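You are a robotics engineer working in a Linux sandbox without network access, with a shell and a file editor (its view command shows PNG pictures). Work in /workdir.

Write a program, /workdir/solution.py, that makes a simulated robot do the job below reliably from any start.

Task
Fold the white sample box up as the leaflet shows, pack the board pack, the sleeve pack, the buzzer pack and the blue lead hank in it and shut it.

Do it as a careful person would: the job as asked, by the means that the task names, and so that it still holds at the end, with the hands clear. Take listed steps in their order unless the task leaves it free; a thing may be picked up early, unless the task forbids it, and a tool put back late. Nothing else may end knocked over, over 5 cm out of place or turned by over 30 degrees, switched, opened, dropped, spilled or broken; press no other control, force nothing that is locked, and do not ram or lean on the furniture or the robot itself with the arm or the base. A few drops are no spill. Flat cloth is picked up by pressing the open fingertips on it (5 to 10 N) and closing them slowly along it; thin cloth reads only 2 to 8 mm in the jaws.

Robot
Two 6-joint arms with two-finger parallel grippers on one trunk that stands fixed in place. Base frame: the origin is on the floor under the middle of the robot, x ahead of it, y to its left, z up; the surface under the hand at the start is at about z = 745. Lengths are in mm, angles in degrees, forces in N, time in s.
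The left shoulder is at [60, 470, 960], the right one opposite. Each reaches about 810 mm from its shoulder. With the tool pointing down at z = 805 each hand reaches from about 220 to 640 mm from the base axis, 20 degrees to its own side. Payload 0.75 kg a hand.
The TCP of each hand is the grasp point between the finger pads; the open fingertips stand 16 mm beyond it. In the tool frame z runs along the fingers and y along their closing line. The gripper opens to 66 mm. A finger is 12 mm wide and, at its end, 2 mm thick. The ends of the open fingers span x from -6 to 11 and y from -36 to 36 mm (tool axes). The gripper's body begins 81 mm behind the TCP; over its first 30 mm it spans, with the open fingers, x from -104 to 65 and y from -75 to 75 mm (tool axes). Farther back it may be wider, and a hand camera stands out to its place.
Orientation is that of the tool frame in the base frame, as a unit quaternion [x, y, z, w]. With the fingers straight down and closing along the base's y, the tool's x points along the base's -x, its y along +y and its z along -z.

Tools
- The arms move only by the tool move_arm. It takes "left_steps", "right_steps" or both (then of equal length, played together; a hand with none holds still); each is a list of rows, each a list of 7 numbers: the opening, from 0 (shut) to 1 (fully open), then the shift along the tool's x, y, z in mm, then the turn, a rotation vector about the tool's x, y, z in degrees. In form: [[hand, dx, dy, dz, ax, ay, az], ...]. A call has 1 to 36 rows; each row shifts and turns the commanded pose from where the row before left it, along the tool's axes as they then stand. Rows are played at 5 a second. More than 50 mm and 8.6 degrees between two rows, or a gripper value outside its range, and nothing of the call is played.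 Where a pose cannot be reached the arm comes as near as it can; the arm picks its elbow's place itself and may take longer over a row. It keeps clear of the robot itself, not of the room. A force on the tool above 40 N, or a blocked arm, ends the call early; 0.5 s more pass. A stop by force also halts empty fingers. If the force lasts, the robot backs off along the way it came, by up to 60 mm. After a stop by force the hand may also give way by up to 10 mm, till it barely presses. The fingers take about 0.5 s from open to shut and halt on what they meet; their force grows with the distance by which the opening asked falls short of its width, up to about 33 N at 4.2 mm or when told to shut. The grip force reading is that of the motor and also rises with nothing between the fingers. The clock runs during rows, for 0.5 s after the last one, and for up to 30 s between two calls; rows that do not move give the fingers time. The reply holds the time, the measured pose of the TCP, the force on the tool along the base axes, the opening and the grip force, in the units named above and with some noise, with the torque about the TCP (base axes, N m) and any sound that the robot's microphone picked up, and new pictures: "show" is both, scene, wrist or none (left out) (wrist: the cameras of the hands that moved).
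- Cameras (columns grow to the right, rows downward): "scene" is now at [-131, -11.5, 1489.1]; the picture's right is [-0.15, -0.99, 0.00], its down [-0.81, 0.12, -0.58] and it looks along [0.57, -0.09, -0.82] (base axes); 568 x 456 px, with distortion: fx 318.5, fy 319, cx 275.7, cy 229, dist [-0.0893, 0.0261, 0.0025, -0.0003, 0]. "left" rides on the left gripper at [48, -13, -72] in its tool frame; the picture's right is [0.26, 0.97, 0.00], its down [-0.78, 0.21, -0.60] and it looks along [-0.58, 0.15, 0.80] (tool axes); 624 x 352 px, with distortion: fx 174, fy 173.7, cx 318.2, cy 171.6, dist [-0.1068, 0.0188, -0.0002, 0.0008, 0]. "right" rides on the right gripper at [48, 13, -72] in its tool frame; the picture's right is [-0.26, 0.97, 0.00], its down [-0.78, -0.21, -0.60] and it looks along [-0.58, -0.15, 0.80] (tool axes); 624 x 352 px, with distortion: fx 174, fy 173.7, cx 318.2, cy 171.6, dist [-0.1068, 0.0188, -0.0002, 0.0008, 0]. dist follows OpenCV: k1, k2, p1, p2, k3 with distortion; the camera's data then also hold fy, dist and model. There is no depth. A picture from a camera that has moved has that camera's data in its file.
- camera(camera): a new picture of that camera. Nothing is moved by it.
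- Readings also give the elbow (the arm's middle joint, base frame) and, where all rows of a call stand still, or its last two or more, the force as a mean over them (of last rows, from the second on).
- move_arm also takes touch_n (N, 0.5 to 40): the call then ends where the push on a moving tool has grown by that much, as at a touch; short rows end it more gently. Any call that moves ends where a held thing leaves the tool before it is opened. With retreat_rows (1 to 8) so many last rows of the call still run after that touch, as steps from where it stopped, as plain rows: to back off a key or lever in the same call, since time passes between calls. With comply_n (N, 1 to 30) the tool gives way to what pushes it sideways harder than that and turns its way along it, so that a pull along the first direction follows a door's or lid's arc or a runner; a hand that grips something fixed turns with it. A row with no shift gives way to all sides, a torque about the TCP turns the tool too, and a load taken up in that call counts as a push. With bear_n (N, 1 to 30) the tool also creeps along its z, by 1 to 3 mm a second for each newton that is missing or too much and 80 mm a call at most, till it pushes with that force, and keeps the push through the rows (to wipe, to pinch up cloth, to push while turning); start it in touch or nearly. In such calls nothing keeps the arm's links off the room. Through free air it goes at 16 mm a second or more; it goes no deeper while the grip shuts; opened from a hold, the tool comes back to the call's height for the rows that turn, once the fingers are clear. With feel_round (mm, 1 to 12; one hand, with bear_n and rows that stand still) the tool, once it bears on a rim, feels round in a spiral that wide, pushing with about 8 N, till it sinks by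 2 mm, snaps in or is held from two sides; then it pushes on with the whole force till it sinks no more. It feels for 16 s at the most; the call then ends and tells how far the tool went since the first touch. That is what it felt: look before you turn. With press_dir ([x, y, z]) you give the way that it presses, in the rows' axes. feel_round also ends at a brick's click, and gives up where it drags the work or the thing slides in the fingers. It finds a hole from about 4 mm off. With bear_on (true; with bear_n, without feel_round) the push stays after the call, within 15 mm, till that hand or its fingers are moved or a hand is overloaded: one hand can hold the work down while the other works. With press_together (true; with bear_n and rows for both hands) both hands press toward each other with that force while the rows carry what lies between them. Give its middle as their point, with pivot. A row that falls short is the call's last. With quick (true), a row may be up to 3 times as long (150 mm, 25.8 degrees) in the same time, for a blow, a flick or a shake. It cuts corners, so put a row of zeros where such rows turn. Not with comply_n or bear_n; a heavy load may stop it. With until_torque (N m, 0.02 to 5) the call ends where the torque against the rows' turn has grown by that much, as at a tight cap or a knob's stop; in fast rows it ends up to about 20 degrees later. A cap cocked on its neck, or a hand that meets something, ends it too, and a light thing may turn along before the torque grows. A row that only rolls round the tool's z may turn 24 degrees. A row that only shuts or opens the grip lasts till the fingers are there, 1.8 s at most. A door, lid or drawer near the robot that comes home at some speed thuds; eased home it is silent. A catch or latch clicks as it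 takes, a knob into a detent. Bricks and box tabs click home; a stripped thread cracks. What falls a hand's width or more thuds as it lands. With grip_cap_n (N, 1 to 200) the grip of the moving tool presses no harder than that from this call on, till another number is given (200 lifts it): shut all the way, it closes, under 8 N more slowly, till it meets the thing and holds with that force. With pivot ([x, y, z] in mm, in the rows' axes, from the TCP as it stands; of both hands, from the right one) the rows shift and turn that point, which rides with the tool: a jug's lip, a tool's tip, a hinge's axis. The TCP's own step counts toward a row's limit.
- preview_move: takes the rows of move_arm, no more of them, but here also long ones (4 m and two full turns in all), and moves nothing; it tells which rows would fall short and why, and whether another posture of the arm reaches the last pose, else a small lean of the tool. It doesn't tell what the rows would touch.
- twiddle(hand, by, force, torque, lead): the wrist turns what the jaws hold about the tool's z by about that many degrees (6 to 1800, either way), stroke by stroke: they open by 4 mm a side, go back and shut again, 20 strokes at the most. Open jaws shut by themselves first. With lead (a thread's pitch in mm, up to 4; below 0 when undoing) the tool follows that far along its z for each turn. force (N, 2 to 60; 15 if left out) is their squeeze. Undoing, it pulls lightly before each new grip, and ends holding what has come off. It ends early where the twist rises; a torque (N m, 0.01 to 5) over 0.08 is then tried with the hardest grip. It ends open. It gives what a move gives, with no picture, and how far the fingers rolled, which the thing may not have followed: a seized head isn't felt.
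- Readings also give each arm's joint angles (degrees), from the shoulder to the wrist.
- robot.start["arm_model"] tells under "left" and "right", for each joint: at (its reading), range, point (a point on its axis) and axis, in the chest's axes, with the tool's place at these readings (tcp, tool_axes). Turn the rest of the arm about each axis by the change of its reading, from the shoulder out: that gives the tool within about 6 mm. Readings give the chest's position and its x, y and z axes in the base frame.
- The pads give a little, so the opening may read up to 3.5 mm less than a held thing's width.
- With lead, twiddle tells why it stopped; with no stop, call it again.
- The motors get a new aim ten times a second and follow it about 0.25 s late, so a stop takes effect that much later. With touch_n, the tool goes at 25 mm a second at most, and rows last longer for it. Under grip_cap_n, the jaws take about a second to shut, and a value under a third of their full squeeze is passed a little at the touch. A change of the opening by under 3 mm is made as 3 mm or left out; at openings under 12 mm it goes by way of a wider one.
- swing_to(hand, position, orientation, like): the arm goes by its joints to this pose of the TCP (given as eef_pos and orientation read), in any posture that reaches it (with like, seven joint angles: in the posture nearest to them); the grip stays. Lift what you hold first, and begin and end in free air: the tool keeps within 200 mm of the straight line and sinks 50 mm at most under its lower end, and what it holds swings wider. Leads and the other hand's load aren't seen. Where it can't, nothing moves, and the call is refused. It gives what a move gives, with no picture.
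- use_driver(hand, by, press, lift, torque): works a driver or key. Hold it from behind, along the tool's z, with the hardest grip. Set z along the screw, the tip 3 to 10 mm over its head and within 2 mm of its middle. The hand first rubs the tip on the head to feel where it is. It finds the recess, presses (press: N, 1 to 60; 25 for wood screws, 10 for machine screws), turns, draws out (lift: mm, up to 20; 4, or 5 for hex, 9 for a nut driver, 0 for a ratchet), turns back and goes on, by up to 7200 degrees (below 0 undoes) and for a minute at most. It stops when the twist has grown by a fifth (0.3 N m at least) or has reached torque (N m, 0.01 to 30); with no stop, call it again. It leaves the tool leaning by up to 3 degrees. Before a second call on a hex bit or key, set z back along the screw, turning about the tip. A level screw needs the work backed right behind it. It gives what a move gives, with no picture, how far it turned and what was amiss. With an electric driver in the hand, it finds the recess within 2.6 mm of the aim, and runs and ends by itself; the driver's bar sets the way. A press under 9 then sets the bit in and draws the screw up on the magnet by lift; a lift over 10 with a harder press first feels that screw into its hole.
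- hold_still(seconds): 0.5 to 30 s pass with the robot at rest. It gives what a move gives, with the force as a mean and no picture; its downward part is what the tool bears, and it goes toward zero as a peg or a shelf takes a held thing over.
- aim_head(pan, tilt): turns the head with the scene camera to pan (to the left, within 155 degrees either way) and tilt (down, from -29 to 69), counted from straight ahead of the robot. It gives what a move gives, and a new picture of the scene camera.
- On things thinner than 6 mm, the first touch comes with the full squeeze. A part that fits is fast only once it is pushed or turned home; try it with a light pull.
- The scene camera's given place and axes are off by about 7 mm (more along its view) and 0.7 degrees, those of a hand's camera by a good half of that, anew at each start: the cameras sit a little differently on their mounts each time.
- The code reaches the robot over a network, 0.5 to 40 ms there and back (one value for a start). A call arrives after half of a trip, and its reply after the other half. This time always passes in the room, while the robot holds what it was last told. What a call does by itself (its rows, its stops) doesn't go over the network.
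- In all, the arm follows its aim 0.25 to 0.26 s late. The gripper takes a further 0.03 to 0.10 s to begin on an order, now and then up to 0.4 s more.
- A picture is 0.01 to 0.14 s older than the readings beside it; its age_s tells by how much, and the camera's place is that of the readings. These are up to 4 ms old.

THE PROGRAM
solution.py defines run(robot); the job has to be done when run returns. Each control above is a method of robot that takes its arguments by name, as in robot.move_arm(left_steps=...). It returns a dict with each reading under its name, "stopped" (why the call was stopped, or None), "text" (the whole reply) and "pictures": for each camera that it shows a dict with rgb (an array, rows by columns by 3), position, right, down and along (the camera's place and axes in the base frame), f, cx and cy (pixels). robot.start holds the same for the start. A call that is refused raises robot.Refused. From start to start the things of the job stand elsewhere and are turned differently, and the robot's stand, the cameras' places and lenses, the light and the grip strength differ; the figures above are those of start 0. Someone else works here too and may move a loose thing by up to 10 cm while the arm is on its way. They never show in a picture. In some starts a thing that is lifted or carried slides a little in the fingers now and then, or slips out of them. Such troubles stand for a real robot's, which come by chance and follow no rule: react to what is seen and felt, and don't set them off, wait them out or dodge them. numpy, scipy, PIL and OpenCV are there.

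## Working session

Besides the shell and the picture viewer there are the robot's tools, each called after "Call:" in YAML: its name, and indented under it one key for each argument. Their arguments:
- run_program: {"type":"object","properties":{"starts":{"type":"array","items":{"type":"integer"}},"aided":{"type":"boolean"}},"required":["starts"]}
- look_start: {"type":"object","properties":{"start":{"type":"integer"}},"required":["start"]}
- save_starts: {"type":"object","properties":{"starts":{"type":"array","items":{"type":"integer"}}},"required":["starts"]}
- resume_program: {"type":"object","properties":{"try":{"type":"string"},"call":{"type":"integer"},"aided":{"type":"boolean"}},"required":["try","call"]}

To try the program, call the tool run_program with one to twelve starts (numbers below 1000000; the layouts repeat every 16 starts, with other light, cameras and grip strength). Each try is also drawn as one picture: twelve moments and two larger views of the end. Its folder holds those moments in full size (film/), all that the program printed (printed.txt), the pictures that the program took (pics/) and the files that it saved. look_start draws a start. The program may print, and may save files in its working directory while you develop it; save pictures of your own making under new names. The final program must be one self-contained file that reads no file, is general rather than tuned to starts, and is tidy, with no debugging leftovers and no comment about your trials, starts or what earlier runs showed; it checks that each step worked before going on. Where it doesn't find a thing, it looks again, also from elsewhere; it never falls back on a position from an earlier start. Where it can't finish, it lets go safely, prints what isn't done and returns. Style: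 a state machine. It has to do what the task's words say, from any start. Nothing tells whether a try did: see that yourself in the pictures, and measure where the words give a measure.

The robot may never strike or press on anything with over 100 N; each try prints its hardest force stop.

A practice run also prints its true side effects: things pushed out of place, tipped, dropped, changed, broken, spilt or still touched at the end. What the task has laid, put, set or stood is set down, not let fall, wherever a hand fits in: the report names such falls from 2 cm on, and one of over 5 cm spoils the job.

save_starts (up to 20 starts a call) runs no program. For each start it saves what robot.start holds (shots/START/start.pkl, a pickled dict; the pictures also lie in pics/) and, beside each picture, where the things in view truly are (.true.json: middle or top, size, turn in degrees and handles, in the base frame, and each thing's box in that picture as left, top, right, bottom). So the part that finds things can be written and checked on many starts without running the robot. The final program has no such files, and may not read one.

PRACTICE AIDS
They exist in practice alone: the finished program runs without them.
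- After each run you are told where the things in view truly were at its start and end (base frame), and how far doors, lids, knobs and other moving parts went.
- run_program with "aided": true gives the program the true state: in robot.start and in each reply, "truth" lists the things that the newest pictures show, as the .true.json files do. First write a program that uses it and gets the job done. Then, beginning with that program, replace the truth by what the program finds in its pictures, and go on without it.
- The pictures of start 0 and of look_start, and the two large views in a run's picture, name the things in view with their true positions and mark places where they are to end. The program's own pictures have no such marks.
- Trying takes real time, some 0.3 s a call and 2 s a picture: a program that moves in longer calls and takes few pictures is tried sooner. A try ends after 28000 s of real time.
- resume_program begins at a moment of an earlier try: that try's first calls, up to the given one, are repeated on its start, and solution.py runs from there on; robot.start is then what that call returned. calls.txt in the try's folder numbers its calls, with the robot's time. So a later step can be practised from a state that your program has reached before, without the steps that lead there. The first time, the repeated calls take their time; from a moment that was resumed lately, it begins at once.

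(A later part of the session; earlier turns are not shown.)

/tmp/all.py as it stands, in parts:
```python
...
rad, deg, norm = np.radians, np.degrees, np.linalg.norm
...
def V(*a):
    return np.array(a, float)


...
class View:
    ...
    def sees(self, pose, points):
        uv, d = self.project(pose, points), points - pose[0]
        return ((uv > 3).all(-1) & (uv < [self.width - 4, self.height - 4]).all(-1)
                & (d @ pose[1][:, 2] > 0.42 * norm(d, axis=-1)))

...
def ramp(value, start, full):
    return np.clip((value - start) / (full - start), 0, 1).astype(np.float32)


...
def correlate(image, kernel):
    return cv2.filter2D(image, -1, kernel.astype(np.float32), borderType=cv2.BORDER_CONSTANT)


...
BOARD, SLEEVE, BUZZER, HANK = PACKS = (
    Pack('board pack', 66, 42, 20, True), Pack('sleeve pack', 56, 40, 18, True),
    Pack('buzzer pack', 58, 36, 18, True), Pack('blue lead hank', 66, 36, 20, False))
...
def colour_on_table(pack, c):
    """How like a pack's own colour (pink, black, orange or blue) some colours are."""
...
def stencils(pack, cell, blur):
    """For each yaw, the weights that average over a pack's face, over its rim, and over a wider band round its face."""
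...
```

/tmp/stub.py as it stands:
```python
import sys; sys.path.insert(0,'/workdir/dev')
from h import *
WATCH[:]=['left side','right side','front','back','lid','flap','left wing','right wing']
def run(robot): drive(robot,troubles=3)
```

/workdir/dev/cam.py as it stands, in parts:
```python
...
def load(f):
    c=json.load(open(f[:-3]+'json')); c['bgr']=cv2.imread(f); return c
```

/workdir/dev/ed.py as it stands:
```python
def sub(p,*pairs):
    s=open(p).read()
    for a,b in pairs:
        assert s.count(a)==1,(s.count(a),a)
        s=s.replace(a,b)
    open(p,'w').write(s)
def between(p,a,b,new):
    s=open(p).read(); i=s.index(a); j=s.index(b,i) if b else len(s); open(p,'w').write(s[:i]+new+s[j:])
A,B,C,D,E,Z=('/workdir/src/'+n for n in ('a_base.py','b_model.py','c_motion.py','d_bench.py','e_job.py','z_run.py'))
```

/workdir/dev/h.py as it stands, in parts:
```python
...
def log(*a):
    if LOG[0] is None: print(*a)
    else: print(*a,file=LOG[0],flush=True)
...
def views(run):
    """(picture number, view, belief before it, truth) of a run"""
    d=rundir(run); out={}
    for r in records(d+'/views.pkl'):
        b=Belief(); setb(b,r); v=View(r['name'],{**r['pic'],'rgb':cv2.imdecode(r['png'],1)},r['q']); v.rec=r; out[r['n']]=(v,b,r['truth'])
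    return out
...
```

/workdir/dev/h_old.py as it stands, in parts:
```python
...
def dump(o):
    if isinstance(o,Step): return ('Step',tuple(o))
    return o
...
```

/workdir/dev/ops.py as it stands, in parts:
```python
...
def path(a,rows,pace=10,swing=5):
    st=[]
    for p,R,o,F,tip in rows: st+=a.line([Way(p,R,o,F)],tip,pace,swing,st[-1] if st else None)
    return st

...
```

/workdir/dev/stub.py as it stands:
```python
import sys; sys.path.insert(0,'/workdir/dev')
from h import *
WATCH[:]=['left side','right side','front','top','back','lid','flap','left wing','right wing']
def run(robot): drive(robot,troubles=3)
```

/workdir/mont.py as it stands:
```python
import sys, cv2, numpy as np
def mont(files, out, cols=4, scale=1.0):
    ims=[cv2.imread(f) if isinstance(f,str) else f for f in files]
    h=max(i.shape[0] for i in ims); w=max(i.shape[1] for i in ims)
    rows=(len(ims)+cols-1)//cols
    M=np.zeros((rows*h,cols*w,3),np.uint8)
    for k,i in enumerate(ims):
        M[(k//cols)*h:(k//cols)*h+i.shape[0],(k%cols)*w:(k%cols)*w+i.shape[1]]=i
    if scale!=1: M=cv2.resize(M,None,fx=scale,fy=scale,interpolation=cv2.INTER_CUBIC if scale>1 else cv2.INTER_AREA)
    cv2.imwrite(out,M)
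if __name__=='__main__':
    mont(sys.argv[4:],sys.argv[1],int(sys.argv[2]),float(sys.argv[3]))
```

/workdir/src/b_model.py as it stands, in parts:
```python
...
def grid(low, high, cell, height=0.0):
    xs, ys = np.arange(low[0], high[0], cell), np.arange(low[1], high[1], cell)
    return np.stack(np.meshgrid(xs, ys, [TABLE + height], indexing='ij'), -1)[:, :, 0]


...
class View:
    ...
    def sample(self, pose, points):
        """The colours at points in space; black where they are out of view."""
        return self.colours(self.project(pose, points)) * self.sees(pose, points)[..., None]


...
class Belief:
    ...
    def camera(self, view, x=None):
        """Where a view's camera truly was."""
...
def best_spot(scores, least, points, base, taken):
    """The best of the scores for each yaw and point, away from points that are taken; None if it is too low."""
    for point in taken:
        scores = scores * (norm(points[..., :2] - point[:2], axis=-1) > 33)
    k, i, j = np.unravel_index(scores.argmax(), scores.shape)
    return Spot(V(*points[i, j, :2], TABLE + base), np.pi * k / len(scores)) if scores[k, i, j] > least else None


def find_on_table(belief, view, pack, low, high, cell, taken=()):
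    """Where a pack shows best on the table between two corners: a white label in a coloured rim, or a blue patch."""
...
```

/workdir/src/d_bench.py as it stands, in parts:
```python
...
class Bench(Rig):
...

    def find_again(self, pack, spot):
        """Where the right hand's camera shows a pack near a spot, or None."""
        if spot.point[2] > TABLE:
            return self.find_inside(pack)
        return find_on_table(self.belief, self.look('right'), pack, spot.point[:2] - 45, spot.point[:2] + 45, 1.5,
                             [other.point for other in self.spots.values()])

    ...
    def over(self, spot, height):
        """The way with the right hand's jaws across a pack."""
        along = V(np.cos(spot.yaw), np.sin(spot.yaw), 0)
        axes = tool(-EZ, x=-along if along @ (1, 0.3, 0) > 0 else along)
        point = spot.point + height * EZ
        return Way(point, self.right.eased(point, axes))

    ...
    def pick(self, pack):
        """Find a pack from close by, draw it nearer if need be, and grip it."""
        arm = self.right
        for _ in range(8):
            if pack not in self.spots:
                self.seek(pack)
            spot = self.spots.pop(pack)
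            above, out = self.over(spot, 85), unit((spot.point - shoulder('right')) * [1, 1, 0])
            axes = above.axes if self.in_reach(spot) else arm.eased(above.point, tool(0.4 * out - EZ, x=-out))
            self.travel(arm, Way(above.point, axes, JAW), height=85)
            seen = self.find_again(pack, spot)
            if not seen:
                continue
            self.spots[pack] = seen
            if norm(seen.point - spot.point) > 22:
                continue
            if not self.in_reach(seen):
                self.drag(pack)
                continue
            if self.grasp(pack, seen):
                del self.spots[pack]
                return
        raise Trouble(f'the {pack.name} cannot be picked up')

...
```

```bash
cd /workdir && sed -n '/^def best_spot/,$p' src/b_model.py; sed -n '/^Pack = /,/^def /p' src/b_model.py | head -30
```

```text
def best_spot(scores, least, points, base, taken):
    """The best of the scores for each yaw and point, away from points that are taken; None if it is too low."""
    for point in taken:
        scores = scores * (norm(points[..., :2] - point[:2], axis=-1) > 33)
    k, i, j = np.unravel_index(scores.argmax(), scores.shape)
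    return Spot(V(*points[i, j, :2], TABLE + base), np.pi * k / len(scores)) if scores[k, i, j] > least else None


def find_on_table(belief, view, pack, low, high, cell, taken=()):
    """Where a pack shows best on the table between two corners: a white label in a coloured rim, or a blue patch."""
    points = grid(V(*low) - 50, V(*high) + 50, cell, pack.height * (1 if pack.labelled else 0.7))
    c = view.sample(belief.camera(view), points)
    colour, white = colour_on_table(pack, c), ramp(c[..., 1], 1.05, 1.45)
    shapes, rims = [], []
    for face, rim, band in stencils(pack, cell, 2):
        shapes.append(correlate(white, face - rim) if pack.labelled else correlate(colour, face - band))
        rims.append(correlate(colour, band - face) if pack.labelled else np.ones_like(colour))
    peaks = shapes == cv2.dilate(np.max(shapes, 0), np.ones((int(15 / cell) * 2 + 1,) * 2, np.uint8))
    allowed = (((points[..., :2] >= low) & (points[..., :2] <= high)).all(-1) & (belief.cover(view, points, 10) == 0)
               & ((points[..., 0] < belief.table.foot) | (points[..., 1] < belief.table.end - 35)))
    return best_spot(shapes * ramp(np.array(rims), 0, 0.2) ** 0.5 * peaks * allowed, 0.2, points, 0, taken)


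def find_in_box(belief, view, pack, taken=(), cell=1.5):
    """Where a pack shows best on the box's floor: a thin coloured rim, or a blue patch."""
    pose, middle = belief.camera(view), belief['place'][:2]
    points = grid(middle - 120, middle + 120, cell, CARD + pack.height * (1 if pack.labelled else 0.7))
    floor = view.sample(pose, grid(middle - 65, middle + 65, 4, CARD)).reshape(-1, 3)
    colour = colour_on_card(pack, view.sample(pose, points), floor)
    thin = cv2.morphologyEx(colour, cv2.MORPH_TOPHAT, np.ones((int(14 / cell),) * 2, np.uint8))
    scores = [correlate(thin, rim - face) if pack.labelled else correlate(colour, face - band)
              for face, rim, band in stencils(pack, cell, 0.5)]
    return best_spot(scores * (np.abs(points[..., :2] - middle) < 70).all(-1), 0.28, points, CARD, taken)


def find_table(belief, view, cell=4.0):
    """The table's edges, and where the leaflet stands behind the blank."""
    points = grid((150, -600), (900, 560), cell)
    c, card = view.sample(belief.camera(view), points), belief.cover(view, points, 8)
    _, parts = cv2.connectedComponents(cv2.morphologyEx(is_table(c) | card, cv2.MORPH_OPEN, np.ones((3, 3), np.uint8)))
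    top = parts == np.bincount(parts[card > 0]).argmax()
    x, y = np.where(top, points[..., 0], np.nan), np.where(top, points[..., 1], np.nan)
    xs, ys = points[:, 0, 0], points[0, :, 1]
    near = np.median(np.fmin.reduce(x[:, (ys > -250) & (ys < 300)], 0, initial=xs[-1]))
    right = np.median(np.fmin.reduce(y[(xs > near + 20) & (xs < near + 250)], 1, initial=0))
    foot = np.percentile(np.fmax.reduce(x[:, (ys > 0) & (ys < 450)], 0, initial=xs[0]), 20)
    leaflet = is_card(c[np.abs(xs - min(foot + 110, 850)) < 40]).mean(0) > 0.7
    return Table(near, right, foot, ys[leaflet].min(initial=300))
Pack = namedtuple('Pack', 'name length width height labelled')
Spot = namedtuple('Spot', 'point yaw')
BOARD, SLEEVE, BUZZER, HANK = PACKS = (
    Pack('board pack', 66, 42, 20, True), Pack('sleeve pack', 56, 40, 18, True),
    Pack('buzzer pack', 58, 36, 18, True), Pack('blue lead hank', 66, 36, 20, False))


def span(pack, yaw):
```

```bash
cd /workdir && python3 - <<'E'
import sys; sys.path.insert(0,'dev')
from h import *
Vw=views('089_start203')
ns=[n for n,(v,b,t) in Vw.items() if v.name=='right' and n>280 and 'find_again' in v.rec['site']]
print(ns[:4])
v,b,t=Vw[ns[1]]; v2,b2,_=Vw[ns[0]]
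pts=grid(V(200,-350),V(400,-150),1,18); c=v.sample(b.camera(v),pts)
print('centre',c[96,97],'rim',c[96-19,97],c[96+19,97],'table',c[150,150], 'pct',np.percentile(c[85:108,80:115,1],[10,50,90]))
top=cv2.resize(np.clip(c[...,::-1]*110,0,255).astype('u1'),None,fx=1.75,fy=1.75)[:352]
top=cv2.copyMakeBorder(top,0,352-top.shape[0],0,0,0)
cv2.imwrite('/tmp/o.png',np.hstack([v2.rgb[...,::-1],v.rgb[...,::-1],top]))
E
sed -n '/^class View/,/^class Belief/p' src/b_model.py; grep -n -A12 "^def colour_on_table" src/b_model.py;  grep -n -A10 "^def stencils" src/b_model.py
```

```text
[289, 302, 306, 310]
centre [1. 1. 1.] rim [0.6 0.5 0.5] [1.4 1.5 1.5] table [0.9 0.8 0.7] pct [0.9 1.4 1.5]
class View:
    """A picture, with the camera's pose as the robot reads it. Colours are relative to the table's."""

    def __init__(self, name, picture, q=None):
        self.name, self.q = name, q
        self.rgb = np.asarray(picture['rgb'])
        self.height, self.width = self.rgb.shape[:2]
        self.place = V(*picture['position'])
        u, _, vt = np.linalg.svd(np.c_[picture['right'], picture['down'], picture['along']])
        self.axes = u @ vt
        self.focal = V(picture['f'], picture.get('fy', picture['f']))
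        self.centre = V(picture['cx'], picture['cy'])
        self.dist = V(*picture.get('dist', np.zeros(5)))
        self.image = cv2.GaussianBlur(self.rgb.astype(np.float32), (0, 0), 0.7)
        c = self.sample((self.place, self.axes), grid((280, -300), (560, 560), 8)).reshape(-1, 3)
        brown = c[(tint(c) < -0.22) & (c[:, 1] > 50)]
        self.image /= np.median(brown, 0) if len(brown) > 30 else V(160, 130, 95)

    def project(self, pose, points):
        c = (points - pose[0]) @ pose[1]
        z = np.maximum(c[..., 2], 0.3 * np.hypot(c[..., 0], c[..., 1]) + 1e-6)
        x, y = c[..., 0] / z, c[..., 1] / z
        k1, k2, p1, p2, k3 = self.dist
        r2 = x * x + y * y
        g = 1 + r2 * (k1 + r2 * (k2 + r2 * k3))
        u = x * g + 2 * p1 * x * y + p2 * (r2 + 2 * x * x)
        v = y * g + p1 * (r2 + 2 * y * y) + 2 * p2 * x * y
        return np.stack([u, v], -1) * self.focal + self.centre

    def sees(self, pose, points):
        uv, d = self.project(pose, points), points - pose[0]
        return ((uv > 3).all(-1) & (uv < [self.width - 4, self.height - 4]).all(-1)
                & (d @ pose[1][:, 2] > 0.42 * norm(d, axis=-1)))

    def colours(self, uv):
        return np.stack([map_coordinates(self.image[..., k], [uv[..., 1], uv[..., 0]], order=1, mode='nearest')
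                         for k in range(3)], -1)

    def sample(self, pose, points):
        """The colours at points in space; black where they are out of view."""
        return self.colours(self.project(pose, points)) * self.sees(pose, points)[..., None]


def ramp(value, start, full):
    return np.clip((value - start) / (full - start), 0, 1).astype(np.float32)


def tint(c):
    return np.log((c[..., 2] + 0.05) / (c[..., 0] + 0.05))


def whiteness(c):
    return c[..., 2] - 0.8 * c[..., 0]


def is_table(c):
    return (np.abs(tint(c)) < 0.18) & (c[..., 1] > 0.45) & (c[..., 0] < 1.18 * c[..., 1])


def is_card(c):
    return (tint(c) > 0.2) & (c[..., 1] > 0.9)


def correlate(image, kernel):
    return cv2.filter2D(image, -1, kernel.astype(np.float32), borderType=cv2.BORDER_CONSTANT)


# ---------------------------------------------------------------- what is known of arms, cameras and box

CAMERAS = 'scene', 'left', 'right'

# The table's near and right edges; the foot and the right end of the leaflet that stands at its back.
Table = namedtuple('Table', 'near right foot end')

# A normal points from light to dark, and is a pixel long or a millimetre, whichever is more.
Contour = namedtuple('Contour', 'pick face uv normal shade')


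class Fit(namedtuple('Fit', 'x cov good bad')):
    """A belief after a view, and how many points of the box's outline bear it out or belie it."""

    @property
    def merit(self):
        return self.good - 1.5 * self.bad

    @property
    def sound(self):
        return self.good >= 30 and self.bad < 0.3 * self.good


class Belief:
418:def colour_on_table(pack, c):
419-    """How like a pack's own colour (pink, black, orange or blue) some colours are."""
420-    r, g, b = np.moveaxis(np.log(c + 0.05), -1, 0)
421-    return {BOARD: ramp(r + 0.7 * b - 1.7 * g, 0.08, 0.3) * ramp(b - g, -0.1, 0.1),
422-            SLEEVE: ramp(c[..., 0], 0.8, 0.45) * ramp(b - r, 0.05, 0.2),
423-            BUZZER: ramp(r - b, 0.12, 0.45),
424-            HANK: ramp(b - r, 0.15, 0.9) * ramp(c[..., 0], 1.15, 0.8) * ramp(c[..., 2], 0.45, 0.8)}[pack]
425-
426-
427-def colour_on_card(pack, c, floor):
428-    """The same in the box's shade, judged against colours from its floor."""
429-    low, high = np.percentile(floor[:, 1], [55, 85])
430-    white = np.median(floor[(floor[:, 1] >= low) & (floor[:, 1] <= high)], 0)
438:def stencils(pack, cell, blur):
439-    """For each yaw, the weights that average over a pack's face, over its rim, and over a wider band round its face."""
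440-    reach = np.arange(-int(52 / cell), int(52 / cell) + 1) * cell
441-    x, y = np.meshgrid(reach, reach, indexing='ij')
442-    for yaw in rad(np.arange(0, 180, 3 * cell)):
443-        out = np.maximum(np.abs(x * np.cos(yaw) + y * np.sin(yaw)) - pack.length / 2,
444-                         np.abs(y * np.cos(yaw) - x * np.sin(yaw)) - pack.width / 2)
445-        face = ramp(out, cell / 2 - 2.5, -cell / 2 - 2.5)
446-        rim, band = (ramp(out, end + cell / 2, end - cell / 2) - face for end in (blur, 8))
447-        yield face / face.sum(), rim / rim.sum(), band / band.sum()
448-
```

View /tmp/o.png

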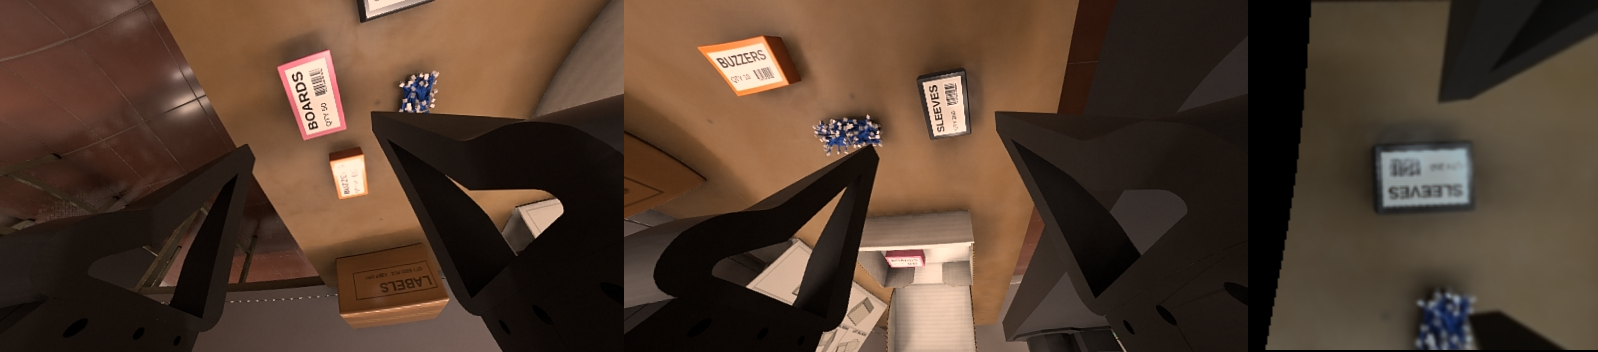

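```bash
cd /workdir && cat > /tmp/t.py <<'E'
import sys; sys.path.insert(0,'dev')
from h import *
np.set_printoptions(precision=2)
Vw=views('089_start203')
v,b,t=Vw[302]; pack=SLEEVE; cell=1.5
points=grid(V(200,-350),V(400,-150),cell,18); c=v.sample(b.camera(v),points)
colour, white = colour_on_table(pack, c), ramp(c[..., 1], 1.05, 1.45)
S=[(correlate(white,f-r),correlate(colour,bd-f)) for f,r,bd in stencils(pack,cell,2)]; S=np.array(S)
k,i,j=np.unravel_index(S[:,0].argmax(),S[:,0].shape); print(S[k,:,i,j],points[i,j])
print(c[i-20:i-8,j]); print('raw/norm',v.rgb[100,320],v.image[100,320], v.rgb[60,250]/v.image[60,250])
E
python3 /tmp/t.py; ls dev/*.py | tr '\n' ' '
```

```text
[0.55 0.  ] [ 300.5 -249.5  763. ]
[[0.61 0.56 0.47]
 [0.59 0.55 0.47]
 [0.59 0.55 0.49]
 [0.59 0.56 0.5 ]
 [0.58 0.55 0.5 ]
 [0.56 0.53 0.49]
 [0.55 0.53 0.5 ]
 [0.42 0.4  0.38]
 [0.57 0.62 0.65]
 [0.65 0.69 0.71]
 [1.08 1.19 1.22]
 [1.42 1.57 1.61]]
raw/norm [241 203 178] [1.36 1.43 1.45] [178.33 142.91 124.01]
dev/arm.py dev/built_ctx12a.py dev/calib.py dev/cam.py dev/dryrun.py dev/ed.py dev/errs.py dev/ev.py dev/exp20.py dev/exp23.py dev/exp25.py dev/exp31.py dev/exp37.py dev/exp38.py dev/fin.py dev/fit1.py dev/fit2.py dev/fit3.py dev/forces.py dev/gs.py dev/h.py dev/h_old.py dev/inb.py dev/jumps.py dev/kin.py dev/margins.py dev/ops.py dev/ov.py dev/pk.py dev/pk2.py dev/pk_tb.py dev/plot.py dev/stat1.py dev/stub.py dev/stub_borrow.py dev/t1.py dev/t10.py dev/t11.py dev/t12.py dev/t13.py dev/t14.py dev/t15.py dev/t2.py dev/t3.py dev/t4.py dev/t5.py dev/t6.py dev/t7.py dev/t8.py dev/t9.py dev/tb.py dev/vis.py 
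```

```bash
cd /workdir && cat > dev/rims.py <<'E'
import os; os.environ['OMP_NUM_THREADS']='1'
import sys; sys.path.insert(0,'/workdir/dev')
from h import *
from multiprocessing import Pool
def one(d):
    out=[]
    try: Vw=views(d)
    except Exception as e: return out
    last=None
    for n,(v,b,t) in Vw.items():
        fn=v.rec.get('site','').split(':')[0]
        if fn not in('find_again','seek','clear'): continue
        for p in PACKS[:3]:
            T=t.get(p.name)
            if not T or T['centre'][2]>756 or abs(T.get('tilt',0))>5: continue
            cell=2.5 if v.name=='scene' else 1.5; x=V(*T['centre'][:2]); pts=grid(x-70,x+70,cell,p.height)
            if not v.sees(b.camera(v),V(*x,763)): continue
            c=v.sample(b.camera(v),pts); white=ramp(c[...,1],1.05,1.45); m=len(pts)//2; w=int(16/cell)
            st=list(stencils(SLEEVE,cell,2)); S=np.array([correlate(white,f-r)[m-w:m+w,m-w:m+w] for f,r,_ in st])
            k,i,j=np.unravel_index(S.argmax(),S.shape); f,r,bd=st[k]; at=lambda im,K:float(correlate(im,K)[m-w+i,m-w+j])
            dark=ramp(c[...,0],.8,.45); lg=np.log(c+.05)
            feats=[S.max()]+[at(colour_on_table(q,c),bd-f) for q in PACKS[:3]]+[at(dark,bd-f),at(dark,r),at(c[...,0].astype('f4'),r),at(c[...,0].astype('f4'),f)]
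            out.append((os.path.basename(d),n,v.name,p.name[:2],float(norm(b.camera(v)[0][:2]-x)),feats))
    return out
if __name__=='__main__':
    D=[d for d in sorted(glob.glob('/workdir/runs/0[5-9]*')) if os.path.exists(d+'/views.pkl')]
    R=sum(Pool(2).map(one,D),[]); pickle.dump(R,open('/tmp/rims.pkl','wb'))
    np.set_printoptions(precision=2)
    for cam in('scene','right'):
        for p in('bo','sl','bu'):
            F=np.array([r[5] for r in R if r[2]==cam and r[3]==p and r[5][0]>.25 and (cam=='scene' or r[4]<140)])
            print(cam,p,len(F),'shape board sleeve buzzer darkband darkrim redrim redface')
            for q in(0,2,50,98,100): print('  ',q,np.percentile(F,q,axis=0))
E
time python3 dev/rims.py
```

```text
scene bo 185 shape board sleeve buzzer darkband darkrim redrim redface
   0 [ 0.45 -0.09 -0.01 -0.    0.   -0.    0.9   1.06]
   2 [ 0.5  -0.03 -0.   -0.    0.   -0.    0.93  1.15]
   50 [0.54 0.15 0.   0.   0.09 0.03 1.04 1.35]
   98 [0.57 0.48 0.01 0.03 0.19 0.21 1.21 1.48]
   100 [0.58 0.52 0.05 0.04 0.24 0.22 1.25 1.61]
scene sl 219 shape board sleeve buzzer darkband darkrim redrim redface
   0 [ 0.52 -0.    0.07 -0.    0.13  0.02  0.62  1.  ]
   2 [ 0.6  -0.    0.09 -0.    0.15  0.05  0.68  1.12]
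   50 [0.79 0.   0.16 0.   0.28 0.22 0.8  1.28]
   98 [0.83 0.   0.24 0.02 0.4  0.39 1.   1.48]
   100 [0.84 0.03 0.27 0.04 0.48 0.49 1.04 1.55]
scene bu 220 shape board sleeve buzzer darkband darkrim redrim redface
   0 [ 0.51 -0.   -0.    0.01  0.   -0.    0.92  1.05]
   2 [ 0.59  0.   -0.    0.02  0.01 -0.    0.97  1.18]
   50 [0.68 0.   0.   0.1  0.05 0.01 1.1  1.41]
   98 [0.76 0.03 0.   0.31 0.15 0.04 1.16 1.55]
   100 [0.77 0.04 0.01 0.35 0.33 0.09 1.22 1.67]
right bo 166 shape board sleeve buzzer darkband darkrim redrim redface
   0 [ 0.3  -0.29 -0.07 -0.    0.    0.    0.49  1.12]
   2 [ 0.47 -0.25 -0.01 -0.    0.    0.    0.71  1.2 ]
   50 [0.58 0.17 0.01 0.   0.12 0.03 1.2  1.48]
   98 [0.66 0.4  0.2  0.11 0.38 0.41 1.46 1.91]
   100 [0.67 0.45 0.31 0.31 0.41 0.55 2.94 3.63]
right sl 214 shape board sleeve buzzer darkband darkrim redrim redface
   0 [ 0.26 -0.04 -0.25 -0.   -0.01  0.14  0.33  0.72]
   2 [ 0.41 -0.   -0.03 -0.    0.14  0.3   0.38  0.87]
   50 [0.77 0.   0.13 0.   0.38 0.67 0.52 1.31]
   98 [0.88 0.05 0.38 0.48 0.62 0.83 0.76 1.66]
   100 [0.89 0.09 0.43 0.51 0.82 0.9  0.95 1.78]
right bu 206 shape board sleeve buzzer darkband darkrim redrim redface
   0 [ 0.28 -0.02 -0.1  -0.33 -0.15  0.01  0.49  0.7 ]
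   2 [ 0.33 -0.02 -0.03 -0.15  0.02  0.01  0.55  0.89]
   50 [0.69 0.   0.01 0.05 0.17 0.12 1.01 1.48]
   98 [0.78 0.01 0.12 0.26 0.36 0.52 1.18 1.8 ]
   100 [0.85 0.08 0.24 0.33 0.41 0.66 1.3  1.98]
real	1m24.415s
user	2m39.512s
sys	0m3.193s
```

```bash
cd /workdir && python3 - <<'E'
import sys; sys.path.insert(0,'dev')
from h import *
np.set_printoptions(precision=2)
R=pickle.load(open('/tmp/rims.pkl','rb')); I={'bo':1,'sl':2,'bu':3}
seen=set()
for r in R:
    if r[2]=='right' and r[4]<75 and r[5][I[r[3]]]<.06 and (r[0],r[3]) not in seen: seen.add((r[0],r[3])); print(r[0],r[1],r[3],round(r[4]),np.array(r[5]))
print()
for p in I:
    F=np.array([r[5] for r in R if r[2]=='right' and r[3]==p and r[4]<60 and r[0]!='089_start203']); print(p,len(F))
    for q in(0,5,50,95,100): print('  ',q,np.percentile(F,q,axis=0))
print([(r[0],r[3],round(r[5][I[r[3]]],2)) for r in R if r[2]=='scene' and r[5][I[r[3]]]<.025 and (r[0],r[3],1) not in seen and not seen.add((r[0],r[3],1))])
E
```

```text
055_start10 53 bo 47 [ 0.56 -0.19  0.03  0.    0.06  0.08  1.03  1.7 ]
055_start10 66 bu 46 [ 0.69  0.    0.01 -0.05  0.06  0.07  1.14  1.8 ]
055_start11 53 bu 48 [0.7  0.   0.01 0.02 0.1  0.06 1.12 1.62]
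055_start13 44 bo 55 [ 0.47 -0.29 -0.    0.    0.41  0.55  0.49  1.13]
055_start13 57 sl 52 [0.74 0.   0.06 0.   0.41 0.7  0.51 1.21]
055_start13 283 bu 52 [ 0.64 -0.    0.01  0.02  0.18  0.13  0.95  1.31]
055_start14 40 bu 59 [ 0.72 -0.    0.01  0.04  0.14  0.06  1.08  1.58]
055_start15 40 bu 58 [0.73 0.   0.02 0.05 0.18 0.12 1.05 1.53]
055_start19 40 bo 71 [ 0.56 -0.21  0.   -0.    0.01  0.02  1.15  1.74]
055_start19 272 bu 42 [ 0.57 -0.    0.04  0.03  0.27  0.19  0.92  1.23]
055_start2 53 bo 45 [ 0.54 -0.21  0.02  0.    0.04  0.05  0.97  1.3 ]
055_start20 40 bu 48 [ 0.67 -0.    0.01  0.    0.07  0.04  1.16  1.64]
055_start21 31 bu 57 [ 0.7  -0.    0.01  0.03  0.14  0.09  1.04  1.54]
055_start22 301 bu 56 [ 0.7  -0.    0.03  0.04  0.19  0.14  1.02  1.51]
055_start9 336 bu 45 [ 0.75 -0.01  0.1  -0.01  0.24  0.17  0.94  1.45]
058_start16 31 bu 49 [ 0.73 -0.    0.    0.    0.02  0.01  1.16  1.68]
058_start17 40 bo 61 [ 0.62 -0.12  0.01  0.    0.2   0.37  0.77  1.47]
058_start17 62 bu 51 [ 0.68  0.    0.01 -0.01  0.1   0.11  1.08  1.66]
058_start23 31 bu 57 [ 0.74 -0.    0.01 -0.05  0.06  0.05  1.12  1.79]
058_start24 31 bu 51 [ 0.72 -0.    0.    0.04  0.21  0.13  1.03  1.56]
058_start24 40 bo 54 [ 0.56 -0.23 -0.    0.    0.    0.01  1.12  1.74]
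058_start26 66 bu 46 [ 0.66 -0.    0.01 -0.03  0.05  0.03  1.15  1.71]
058_start26 283 sl 47 [ 0.73 -0.    0.05  0.    0.41  0.74  0.49  1.16]
058_start35 40 bo 75 [ 0.49 -0.08 -0.    0.21  0.09  0.04  1.42  1.89]
058_start35 272 bu 43 [0.58 0.   0.04 0.01 0.27 0.24 0.93 1.31]
058_start36 50 bu 50 [ 0.68 -0.    0.01  0.03  0.09  0.06  1.14  1.57]
058_start37 31 bu 49 [ 0.69 -0.    0.    0.02  0.09  0.07  1.11  1.62]
058_start38 265 bo 48 [ 0.54 -0.24  0.    0.    0.02  0.05  1.04  1.62]
058_start38 287 bu 53 [0.67 0.   0.02 0.05 0.21 0.16 1.01 1.49]
059_start18 53 bo 49 [ 0.56 -0.25  0.01  0.    0.03  0.05  1.01  1.46]
059_start25 339 bu 54 [ 0.77 -0.    0.07  0.03  0.2   0.12  1.    1.51]
059_start27 63 bu 51 [0.69 0.   0.01 0.03 0.11 0.07 1.11 1.58]
059_start28 303 bo 51 [ 0.54 -0.23  0.    0.01  0.06  0.1   0.99  1.57]
059_start29 44 bo 54 [ 0.45 -0.28 -0.01  0.    0.39  0.54  0.51  1.12]
059_start30 40 bu 63 [ 0.73 -0.    0.01  0.06  0.15  0.08  1.05  1.54]
059_start31 40 bu 50 [0.7  0.   0.01 0.04 0.17 0.12 1.05 1.5 ]
059_start39 31 bu 51 [ 0.73  0.    0.01 -0.03  0.03  0.01  1.18  1.78]
066_start100 40 bu 51 [ 0.69 -0.    0.    0.    0.07  0.06  1.14  1.67]
066_start101 31 bu 51 [ 0.73 -0.    0.    0.05  0.09  0.07  1.12  1.65]
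066_start102 267 bo 47 [ 0.56 -0.2   0.02 -0.    0.07  0.12  1.02  1.57]
066_start102 289 bu 59 [0.7  0.   0.01 0.05 0.12 0.07 1.1  1.53]
066_start103 31 bu 53 [ 0.73  0.    0.01 -0.09  0.03  0.04  1.12  1.78]
066_start104 40 bo 60 [ 0.55 -0.25  0.    0.    0.    0.01  1.11  1.67]
066_start104 278 bu 49 [ 0.72 -0.    0.01  0.05  0.23  0.18  0.93  1.4 ]
066_start105 269 bu 62 [0.77 0.   0.03 0.03 0.2  0.15 0.99 1.46]
066_start106 53 bo 49 [ 0.56 -0.18  0.02 -0.    0.05  0.08  1.02  1.72]
066_start106 66 bu 48 [ 0.71 -0.    0.01 -0.06  0.06  0.07  1.13  1.8 ]
066_start107 53 bu 40 [ 0.73 -0.    0.02  0.01  0.07  0.04  1.14  1.67]
066_start110 40 bu 54 [ 0.7  -0.    0.01  0.04  0.14  0.1   1.04  1.51]
066_start111 40 bu 51 [ 0.7  -0.    0.01  0.04  0.15  0.1   1.03  1.4 ]
067_start112 31 bu 50 [ 0.71  0.    0.   -0.    0.03  0.01  1.14  1.67]
067_start113 62 bu 44 [ 0.65 -0.    0.   -0.    0.05  0.04  1.18  1.72]
067_start114 41 bu 41 [0.49 0.   0.   0.01 0.05 0.49 0.49 0.77]
067_start114 63 bo 53 [ 0.54 -0.23  0.    0.    0.02  0.03  1.02  1.39]
067_start115 44 bo 48 [ 0.52 -0.2  -0.   -0.    0.01  0.04  1.08  1.57]
067_start115 278 bu 48 [0.58 0.   0.05 0.01 0.26 0.22 0.95 1.31]
067_start125 285 bu 54 [0.6  0.   0.   0.03 0.1  0.07 0.97 1.21]
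067_start126 40 bu 59 [ 0.74 -0.    0.    0.05  0.13  0.07  1.08  1.58]
067_start131 44 bo 46 [ 0.52 -0.16 -0.01  0.    0.    0.04  1.11  1.58]
067_start131 284 bu 45 [0.65 0.   0.04 0.03 0.17 0.13 1.05 1.48]
067_start135 31 bu 61 [ 0.7   0.01  0.05 -0.08  0.08  0.08  1.06  1.67]
067_start139 53 bu 47 [0.73 0.   0.01 0.02 0.06 0.04 1.13 1.65]
067_start146 53 bo 48 [ 0.53 -0.22  0.07  0.    0.08  0.06  1.03  1.42]
067_start146 284 bu 52 [ 0.57  0.   -0.   -0.06  0.24  0.39  0.57  1.15]
078_start160 31 bu 51 [ 0.74  0.    0.   -0.01  0.03  0.01  1.17  1.8 ]
078_start161 40 bo 60 [ 0.56 -0.08  0.01  0.    0.17  0.39  0.75  1.4 ]
078_start161 62 bu 48 [ 0.67  0.    0.01 -0.    0.08  0.06  1.17  1.7 ]
078_start162 294 bu 67 [ 0.42  0.    0.   -0.01  0.18  0.44  0.56  0.88]
078_start164 40 bu 46 [ 0.64 -0.    0.   -0.01  0.06  0.05  1.17  1.62]
078_start165 31 bu 48 [ 0.7  -0.    0.03  0.02  0.17  0.13  1.03  1.5 ]
078_start165 252 bo 42 [ 0.52 -0.22  0.    0.01  0.01  0.03  1.03  1.43]
078_start166 50 bu 57 [ 0.69 -0.    0.04  0.05  0.2   0.13  1.06  1.57]
078_start166 278 bo 43 [ 0.55 -0.23 -0.    0.    0.01  0.02  1.09  1.71]
078_start167 31 bu 53 [ 0.75 -0.    0.02 -0.01  0.07  0.03  1.1   1.61]
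078_start168 31 bu 50 [ 0.68 -0.    0.03  0.05  0.25  0.17  0.96  1.36]
078_start168 40 bo 51 [ 0.54 -0.18  0.02  0.    0.02  0.04  1.11  1.73]
079_start165 256 bo 42 [ 0.5  -0.19 -0.    0.01  0.    0.02  1.    1.29]
079_start165 278 bu 42 [0.59 0.   0.01 0.01 0.18 0.14 0.95 1.28]
081_start9000 31 bu 54 [0.68 0.   0.   0.05 0.23 0.14 1.04 1.47]
081_start9000 50 bo 58 [ 0.56 -0.24 -0.    0.    0.    0.01  1.12  1.71]
089_start201 319 bu 47 [ 0.76 -0.01  0.09  0.    0.28  0.21  0.93  1.45]
089_start203 59 bu 44 [ 0.67  0.    0.01 -0.03  0.08  0.09  1.08  1.62]
089_start203 302 sl 42 [ 0.55  0.   -0.    0.41  0.5   0.76  0.49  1.13]
089_start206 279 bu 47 [ 0.69 -0.    0.    0.01  0.11  0.06  1.07  1.51]
089_start211 295 bu 48 [ 0.58 -0.    0.04  0.04  0.29  0.2   0.93  1.24]
089_start212 46 bu 51 [ 0.68 -0.    0.    0.03  0.08  0.05  1.16  1.66]
089_start215 31 bu 56 [ 0.74  0.    0.01 -0.04  0.04  0.03  1.13  1.77]

bo 111
   0 [ 0.45 -0.29 -0.02 -0.    0.    0.    0.49  1.12]
   5 [ 0.52 -0.24 -0.01 -0.    0.01  0.    1.    1.25]
   50 [0.58 0.17 0.01 0.   0.11 0.02 1.23 1.47]
   95 [0.64 0.27 0.08 0.01 0.21 0.12 1.39 1.69]
   100 [0.66 0.36 0.12 0.02 0.41 0.55 1.48 1.74]
sl 109
   0 [ 0.57 -0.04  0.05 -0.    0.16  0.3   0.44  0.99]
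   5 [ 0.69 -0.    0.07 -0.    0.23  0.43  0.47  1.14]
   50 [0.81 0.   0.14 0.   0.36 0.65 0.54 1.34]
   95 [0.87 0.   0.26 0.02 0.45 0.78 0.67 1.55]
   100 [0.88 0.04 0.36 0.03 0.59 0.82 0.77 1.67]
bu 114
   0 [ 0.49 -0.02 -0.   -0.12  0.01  0.01  0.49  0.77]
   5 [ 0.59 -0.    0.   -0.05  0.04  0.03  0.93  1.23]
   50 [ 0.69 -0.    0.01  0.03  0.16  0.11  1.03  1.48]
   95 [0.75 0.   0.04 0.11 0.27 0.22 1.16 1.77]
   100 [0.85 0.05 0.1  0.17 0.35 0.49 1.18 1.8 ]
[('054_start0', 'bo', -0.0), ('054_start1', 'bo', -0.09), ('054_start5', 'bo', 0.01), ('055_start11', 'bu', 0.01), ('055_start13', 'bu', 0.02), ('055_start14', 'bo', -0.08), ('055_start22', 'bu', 0.02), ('058_start24', 'bo', 0.01), ('059_start30', 'bo', 0.01), ('066_start100', 'bu', 0.02), ('067_start139', 'bo', -0.05), ('078_start161', 'bu', 0.02), ('078_start166', 'bu', 0.01), ('089_start206', 'bo', -0.04)]
```

```bash
cd /workdir && cat > dev/rims2.py <<'E'
import os; os.environ['OMP_NUM_THREADS']='1'
import sys; sys.path.insert(0,'/workdir/dev')
from h import *
from multiprocessing import Pool
def crops(d):
    out=[]; seen=Counter()
    try: Vw=views(d)
    except Exception as e: return out
    for n,(v,b,t) in Vw.items():
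        fn=v.rec.get('site','').split(':')[0]
        if fn not in('find_again','seek','clear'): continue
        for p in PACKS[:3]:
            T=t.get(p.name)
            if not T or T['centre'][2]>756 or abs(T.get('tilt',0))>5: continue
            cell=2.5 if v.name=='scene' else 1.5; x=V(*T['centre'][:2]); dist=norm(b.camera(v)[0][:2]-x)
            if not v.sees(b.camera(v),V(*x,763)) or (v.name!='scene' and dist>75): continue
            seen[v.name,p]+=1
            if seen[v.name,p]>3: continue
            out.append((os.path.basename(d),n,v.name,p.name[:2],v.sample(b.camera(v),grid(x-66,x+66,cell,19)).astype('f4')))
    return out
if __name__=='__main__':
    D=[d for d in sorted(glob.glob('/workdir/runs/0[5-9]*')) if os.path.exists(d+'/views.pkl')]
    R=sum(Pool(2).map(crops,D),[]); pickle.dump(R,open('/tmp/crops.pkl','wb')); print(len(R))
E
python3 dev/rims2.py; cat > dev/rims3.py <<'E'
import os; os.environ['OMP_NUM_THREADS']='1'
import sys; sys.path.insert(0,'/workdir/dev')
from h import *
from multiprocessing import Pool
R=pickle.load(open('/tmp/crops.pkl','rb')); ST={(p,c):list(stencils(p,c,2)) for p in PACKS[:3] for c in(1.5,2.5)}
def variants(p,c):
    r,g,b=np.moveaxis(np.log(c+.05),-1,0); cr=c[...,0]
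    if p is SLEEVE:
        o=ramp(cr,.8,.45)*ramp(b-r,.05,.2); return [o,np.maximum(o,ramp(cr,.55,.4)),np.maximum(o,ramp(cr,.62,.42))]
    if p is BUZZER:
        o=ramp(r-b,.12,.45); return [o,o*ramp(cr,.6,.9),ramp(r-b,.05,.35)*ramp(cr,.7,1)]
    o=ramp(r+.7*b-1.7*g,.08,.3)*ramp(b-g,-.1,.1); return [o,o*ramp(cr,.6,.9),ramp(r+.7*b-1.7*g,.05,.25)*ramp(b-g,-.1,.1)*ramp(cr,.7,1)]
def one(x):
    c=x[4]; cell=2.5 if x[2]=='scene' else 1.5; white=ramp(c[...,1],1.05,1.45); m=len(c)//2; w=int(16/cell); out=[]
    for p in PACKS[:3]:
        st=ST[p,cell]; S=np.array([correlate(white,f-r)[m-w:m+w,m-w:m+w] for f,r,_ in st]); k,i,j=np.unravel_index(S.argmax(),S.shape); f,r,bd=st[k]
        out.append([S.max()*ramp(correlate(col,bd-f)[m-w+i,m-w+j],0,.2)**.5 for col in variants(p,c)])
    return out
if __name__=='__main__':
    A=np.array(Pool(2).map(one,R,20)); np.set_printoptions(precision=2); N=['bo','sl','bu']
    for cam in('scene','right'):
        for k,p in enumerate(N):
            own=np.array([x[2]==cam and x[3]==p for x in R]); oth=np.array([x[2]==cam and x[3]!=p for x in R])
            for v in range(3): print(cam,p,v,'own',np.percentile(A[own,k,v],[0,1,3,10,50]),'other',np.percentile(A[oth,k,v],[50,90,97,99,100]))
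    pickle.dump(A,open('/tmp/A.pkl','wb'))
E
python3 dev/rims3.py
```

```text
907
scene bo 0 own [0.36 0.47 0.49 0.52 0.64] other [0.01 0.16 0.25 0.28 0.47]
scene bo 1 own [0.19 0.28 0.34 0.48 0.61] other [0.   0.11 0.18 0.21 0.24]
scene bo 2 own [0.08 0.23 0.29 0.44 0.57] other [0.   0.12 0.21 0.23 0.29]
scene sl 0 own [0.38 0.45 0.48 0.53 0.7 ] other [0.01 0.09 0.13 0.15 0.17]
scene sl 1 own [0.42 0.5  0.53 0.66 0.78] other [0.08 0.26 0.34 0.41 0.73]
scene sl 2 own [0.43 0.51 0.54 0.67 0.78] other [0.18 0.33 0.38 0.44 0.75]
scene bu 0 own [0.08 0.14 0.19 0.23 0.45] other [0.01 0.11 0.21 0.31 0.42]
scene bu 1 own [0.02 0.03 0.05 0.1  0.27] other [0.   0.   0.01 0.02 0.09]
scene bu 2 own [0.02 0.03 0.08 0.12 0.29] other [0.   0.01 0.03 0.07 0.1 ]
right bo 0 own [0.   0.   0.   0.53 0.65] other [0.   0.02 0.1  0.13 0.34]
right bo 1 own [0.   0.   0.   0.45 0.56] other [0.   0.   0.01 0.01 0.03]
right bo 2 own [0.   0.   0.   0.3  0.47] other [0.   0.   0.01 0.03 0.09]
right sl 0 own [0.   0.08 0.33 0.43 0.62] other [0.13 0.28 0.38 0.48 0.52]
right sl 1 own [0.43 0.46 0.52 0.57 0.72] other [0.17 0.45 0.59 0.65 0.85]
right sl 2 own [0.45 0.51 0.56 0.63 0.75] other [0.25 0.5  0.62 0.69 0.85]
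right bu 0 own [0.   0.11 0.36 0.6  0.71] other [0.   0.2  0.25 0.42 0.57]
right bu 1 own [0.   0.09 0.34 0.53 0.64] other [0.   0.03 0.09 0.27 0.36]
right bu 2 own [0.   0.   0.36 0.54 0.63] other [0.   0.09 0.19 0.24 0.42]
```

```bash
cd /workdir && for p in board sleeve buzzer "blue l"; do echo "$p in_box:" $(grep -h "$p *in_box" runs/0{55,58,59,66,67,78,81,89}*/log.txt | grep "z 75[78]" | sed 's/.*in_box //' | cut -c1-4 | sort | head -8 | tr '\n' ' ') n=$(grep -h "$p *in_box" runs/0{55,58,59,66,67,78,81,89}*/log.txt | wc -l); done; echo hank; grep -h "blue l on_table" runs/0{58,59,66,67,78,81,89}*/log.txt | sed 's/.*on_table //' | cut -c1-4 | sort | head -12 | tr '\n' ' '; sed -n '/^def colour_on_card/,/^def stencils/p' src/b_model.py; grep -B6 -A3 TROUBLE runs/089_start215/log.txt | sed 's/ ls?*=[0-9]* rs?*=[0-9]*//' | cut -c1-140
```

```text
board in_box: 0.62 0.63 0.64 0.65 0.65 0.65 0.66 0.67 n=71
sleeve in_box: 0.56 0.57 0.58 0.59 0.59 0.59 0.59 0.59 n=63
buzzer in_box: 0.51 0.53 0.53 0.54 0.54 0.54 0.56 0.56 n=63
blue l in_box: 0.36 0.38 0.38 0.38 0.38 0.39 0.39 0.39 n=63
hank
0.00 0.00 0.00 0.00 0.00 0.00 0.00 0.00 0.42 0.42 0.42 0.43 def colour_on_card(pack, c, floor):
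    """The same in the box's shade, judged against colours from its floor."""
    low, high = np.percentile(floor[:, 1], [55, 85])
    white = np.median(floor[(floor[:, 1] >= low) & (floor[:, 1] <= high)], 0)
    r, g, b = np.moveaxis(np.log((c + 0.03) / (white + 0.03)), -1, 0)
    return {BOARD: ramp(r + 0.7 * b - 1.7 * g, 0.15, 0.45) * ramp(b - g, -0.1, 0.1),
            SLEEVE: ramp(g, -0.4, -1) * ramp(np.abs(r - b), 0.5, 0.25),
            BUZZER: ramp(r - b, 0.4, 1) * ramp(g - b, 0, 0.3),
            HANK: ramp(b - r, 0.15, 0.6)}[pack] * (c[..., 1] > 0)


def stencils(pack, cell, blur):
[157] front:1447 SEE right (153, 2) [379.9 128.    0. ] err [-3.2  5.4  0.6] rs=90/90 ls=88/90 lfe=87/84
[158] front:1449 r [ -10.  -203.2   13. ] lag [-0.   1.2  1. ] o 0.0 F 14
[159] front:1450 l [-87.7  29.5  55.8] lag [-0.7  0.6  0.2] o 1.8 F 15
[160] front:1451 r [  -7.  -185.5    8. ] lag [-3.   3.5  2. ] o 0.0 F 16
[161] front:1452 r [   6.9 -174.8   19.7] lag [0. 0. 0.] o 0.0 F 7 fw=6 top=9
[161] front:1452 l [-83.7  32.3  43. ] lag [0. 0. 0.] o 2.2 F 3 fw=6 top=9
TROUBLE in front call 161: a move ended early: stopped in row 9 (left hand): the force on the tool passed its limit at 40 N (the readings ar
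[162] step:1795 peek [379.9 128.    0. ] err [-7.9 -1.8 -2.2] fw=0/6 top=0/9 in=0/11 rs=90/90 ls=88/91 lfe=87/84
[163] step:1795 peek [379.9 128.    0. ] err [-7.9 -1.8 -2.2] fw=0/6 top=0/9 in=0/11 rs=90/90 ls=88/90 lfe=87/84
[164] step:1795 peek [379.9 128.    0. ] err [-7.9 -1.8 -2.2] fw=0/6 top=0/9 in=0/11 rs=90/90 ls=88/90 lfe=87/84
```

```bash
cd /workdir && python3 - <<'E'
import sys; sys.path.insert(0,'dev')
from ed import *
B='/workdir/src/b_model.py'; D='/workdir/src/d_bench.py'
sub(B,('''def find_on_table(belief, view, pack, low, high, cell, taken=()):
    """Where a pack shows best on the table between two corners: a white label in a coloured rim, or a blue patch."""
''','''def find_on_table(belief, view, pack, low, high, cell, taken=(), trust=0.0):
    """Where a pack shows best on the table between two corners: a white label in a coloured rim, or a blue patch.

    `trust` is how much a label counts whose rim does not show its colour.
    """
'''),
("""    return best_spot(shapes * ramp(np.array(rims), 0, 0.2) ** 0.5 * peaks * allowed, 0.2, points, 0, taken)
""","""    coloured = np.maximum(trust, ramp(np.array(rims), 0, 0.2) ** 0.5)
    return best_spot(shapes * coloured * peaks * allowed, 0.2, points, 0, taken)
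"""))
sub(D,("def find_again(self, pack, spot):","def find_again(self, pack, spot, trust):"),
("[other.point for other in self.spots.values()])","[other.point for other in self.spots.values()], trust)"),
('''        """Find a pack from close by, draw it nearer if need be, and grip it."""
        arm = self.right
        for _ in range(8):
''','''        """Find a pack from close by, draw it nearer if need be, and grip it.

        The hand's shade may hide a rim's colour, so that is not insisted on once a second look has borne the place out.
        """
        arm = self.right
        for attempt, height in enumerate((85, 85, 85, 110, 85, 110, 85, 110)):
'''),
("self.over(spot, 85), unit","self.over(spot, height), unit"),
("self.find_again(pack, spot)\n","self.find_again(pack, spot, 0.55 if attempt else 0)\n"))
E
grep -n "== fill" runs/089_start203/log.txt | head -1; cp dev/stub.py solution.py
```

```text
278:== fill: call 285 t=711
```

Call:
resume_program:
  try: "089_start203"
  call: 285
  aided: true

```text
start 203: the program ran to its end; ended at 882 s after 78 calls; force stops 0; side effects: none; picture: runs/090_start203/film.png
truly, at the start (base frame, mm): white sample box middle [311.0, 161.0, 746.0], turned -6.0 degrees; board pack middle [300.0, -140.0, 755.0], turned -152.0 degrees; white sample box inside top [311.0, 163.0, 748.0], turned -6.0 degrees; sleeve pack middle [296.0, -253.0, 754.0], turned -88.0 degrees; buzzer pack middle [500.0, -18.0, 754.0], turned 178.0 degrees; blue lead hank middle [473.0, -139.0, 755.0], turned -177.0 degrees; white sample box front wall middle [300.0, 57.0, 746.0], turned to -0.0 degrees (shut 90.0, open 0.0); white sample box right side middle [422.0, 149.0, 746.0], turned to -0.0 degrees (shut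 90.0, open 0.0); white sample box wall top middle [297.0, 28.0, 746.0], turned to -0.0 degrees (shut 90.0, open 0.0); white sample box right front ear middle [411.0, 45.0, 746.0], turned to -0.0 degrees (shut 90.0, open 0.0); white sample box back wall middle [322.0, 265.0, 746.0], turned to -0.0 degrees (shut 90.0, open 0.0); white sample box left side middle [199.0, 173.0, 746.0], turned to -0.0 degrees (shut 90.0, open 0.0); white sample box inner wall middle [294.0, 0.0, 746.0], turned to -0.0 degrees (shut 90.0, open 0.0); white sample box left front ear middle [188.0, 68.0, 746.0], turned to -0.0 degrees (shut 90.0, open 0.0); white sample box right back ear middle [433.0, 253.0, 746.0], turned to 0.0 degrees (shut 90.0, open 0.0); white sample box left back ear middle [211.0, 277.0, 746.0], turned to 0.0 degrees (shut 90.0, open 0.0)
truly, at the end (base frame, mm): white sample box middle [371.0, -28.0, 746.0], turned -2.0 degrees; board pack middle [407.0, 2.0, 758.0], turned 177.0 degrees; white sample box inside top [371.0, -26.0, 748.0], turned -2.0 degrees; sleeve pack middle [334.0, 1.0, 757.0], turned -3.0 degrees; blue lead hank middle [337.0, -55.0, 758.0], turned 178.0 degrees; white sample box wall top middle [369.0, -104.0, 798.0], turned to 87.7 degrees (shut 90.0, open 0.0); white sample box left front ear middle [311.0, -102.0, 772.0], turned to 89.6 degrees (shut 90.0, open 0.0); white sample box front wall middle [368.0, -107.0, 772.0], turned to 89.4 degrees (shut 90.0, open 0.0); white sample box inner wall middle [369.0, -100.0, 773.0], turned to 91.5 degrees (shut 90.0, open 0.0); white sample box lid flap middle [369.0, -95.0, 771.0], turned to 85.1 degrees (shut 90.0, open 0.0); white sample box right front ear middle [426.0, -105.0, 772.0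], turned to 89.6 degrees (shut 90.0, open 0.0); white sample box left back ear middle [315.0, 50.0, 772.0], turned to 89.5 degrees (shut 90.0, open 0.0); white sample box back wall middle [373.0, 53.0, 772.0], turned to 87.7 degrees (shut 90.0, open 0.0)
truly, parts that move: white sample box front wall turns from 90 (shut) to 0 (open) degrees: -0 at the start, -4.4 to 90.1 on the way, 89.4 at the end; white sample box right side turns from 90 (shut) to 0 (open) degrees: -0 at the start, -0 to 149.8 on the way, 89.8 at the end; white sample box wall top turns from 90 (shut) to 0 (open) degrees: -0 at the start, -0.2 to 87.9 on the way, 87.7 at the end; white sample box right front ear turns from 90 (shut) to 0 (open) degrees: -0 at the start, -41.4 to 148 on the way, 89.6 at the end; white sample box back wall turns from 90 (shut) to 0 (open) degrees: -0 at the start, -0.7 to 90.5 on the way, 87.7 at the end; white sample box left side turns from 90 (shut) to 0 (open) degrees: -0 at the start, -0 to 153.1 on the way, 89.7 at the end; white sample box inner wall turns from 90 (shut) to 0 (open) degrees: -0 at the start, -0.1 to 113.1 on the way, 91.5 at the end; white sample box left front ear turns from 90 (shut) to 0 (open) degrees: -0 at the start, -53.4 to 140.7 on the way, 89.6 at the end
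ended at finished t 882 calls 363 real 96
```

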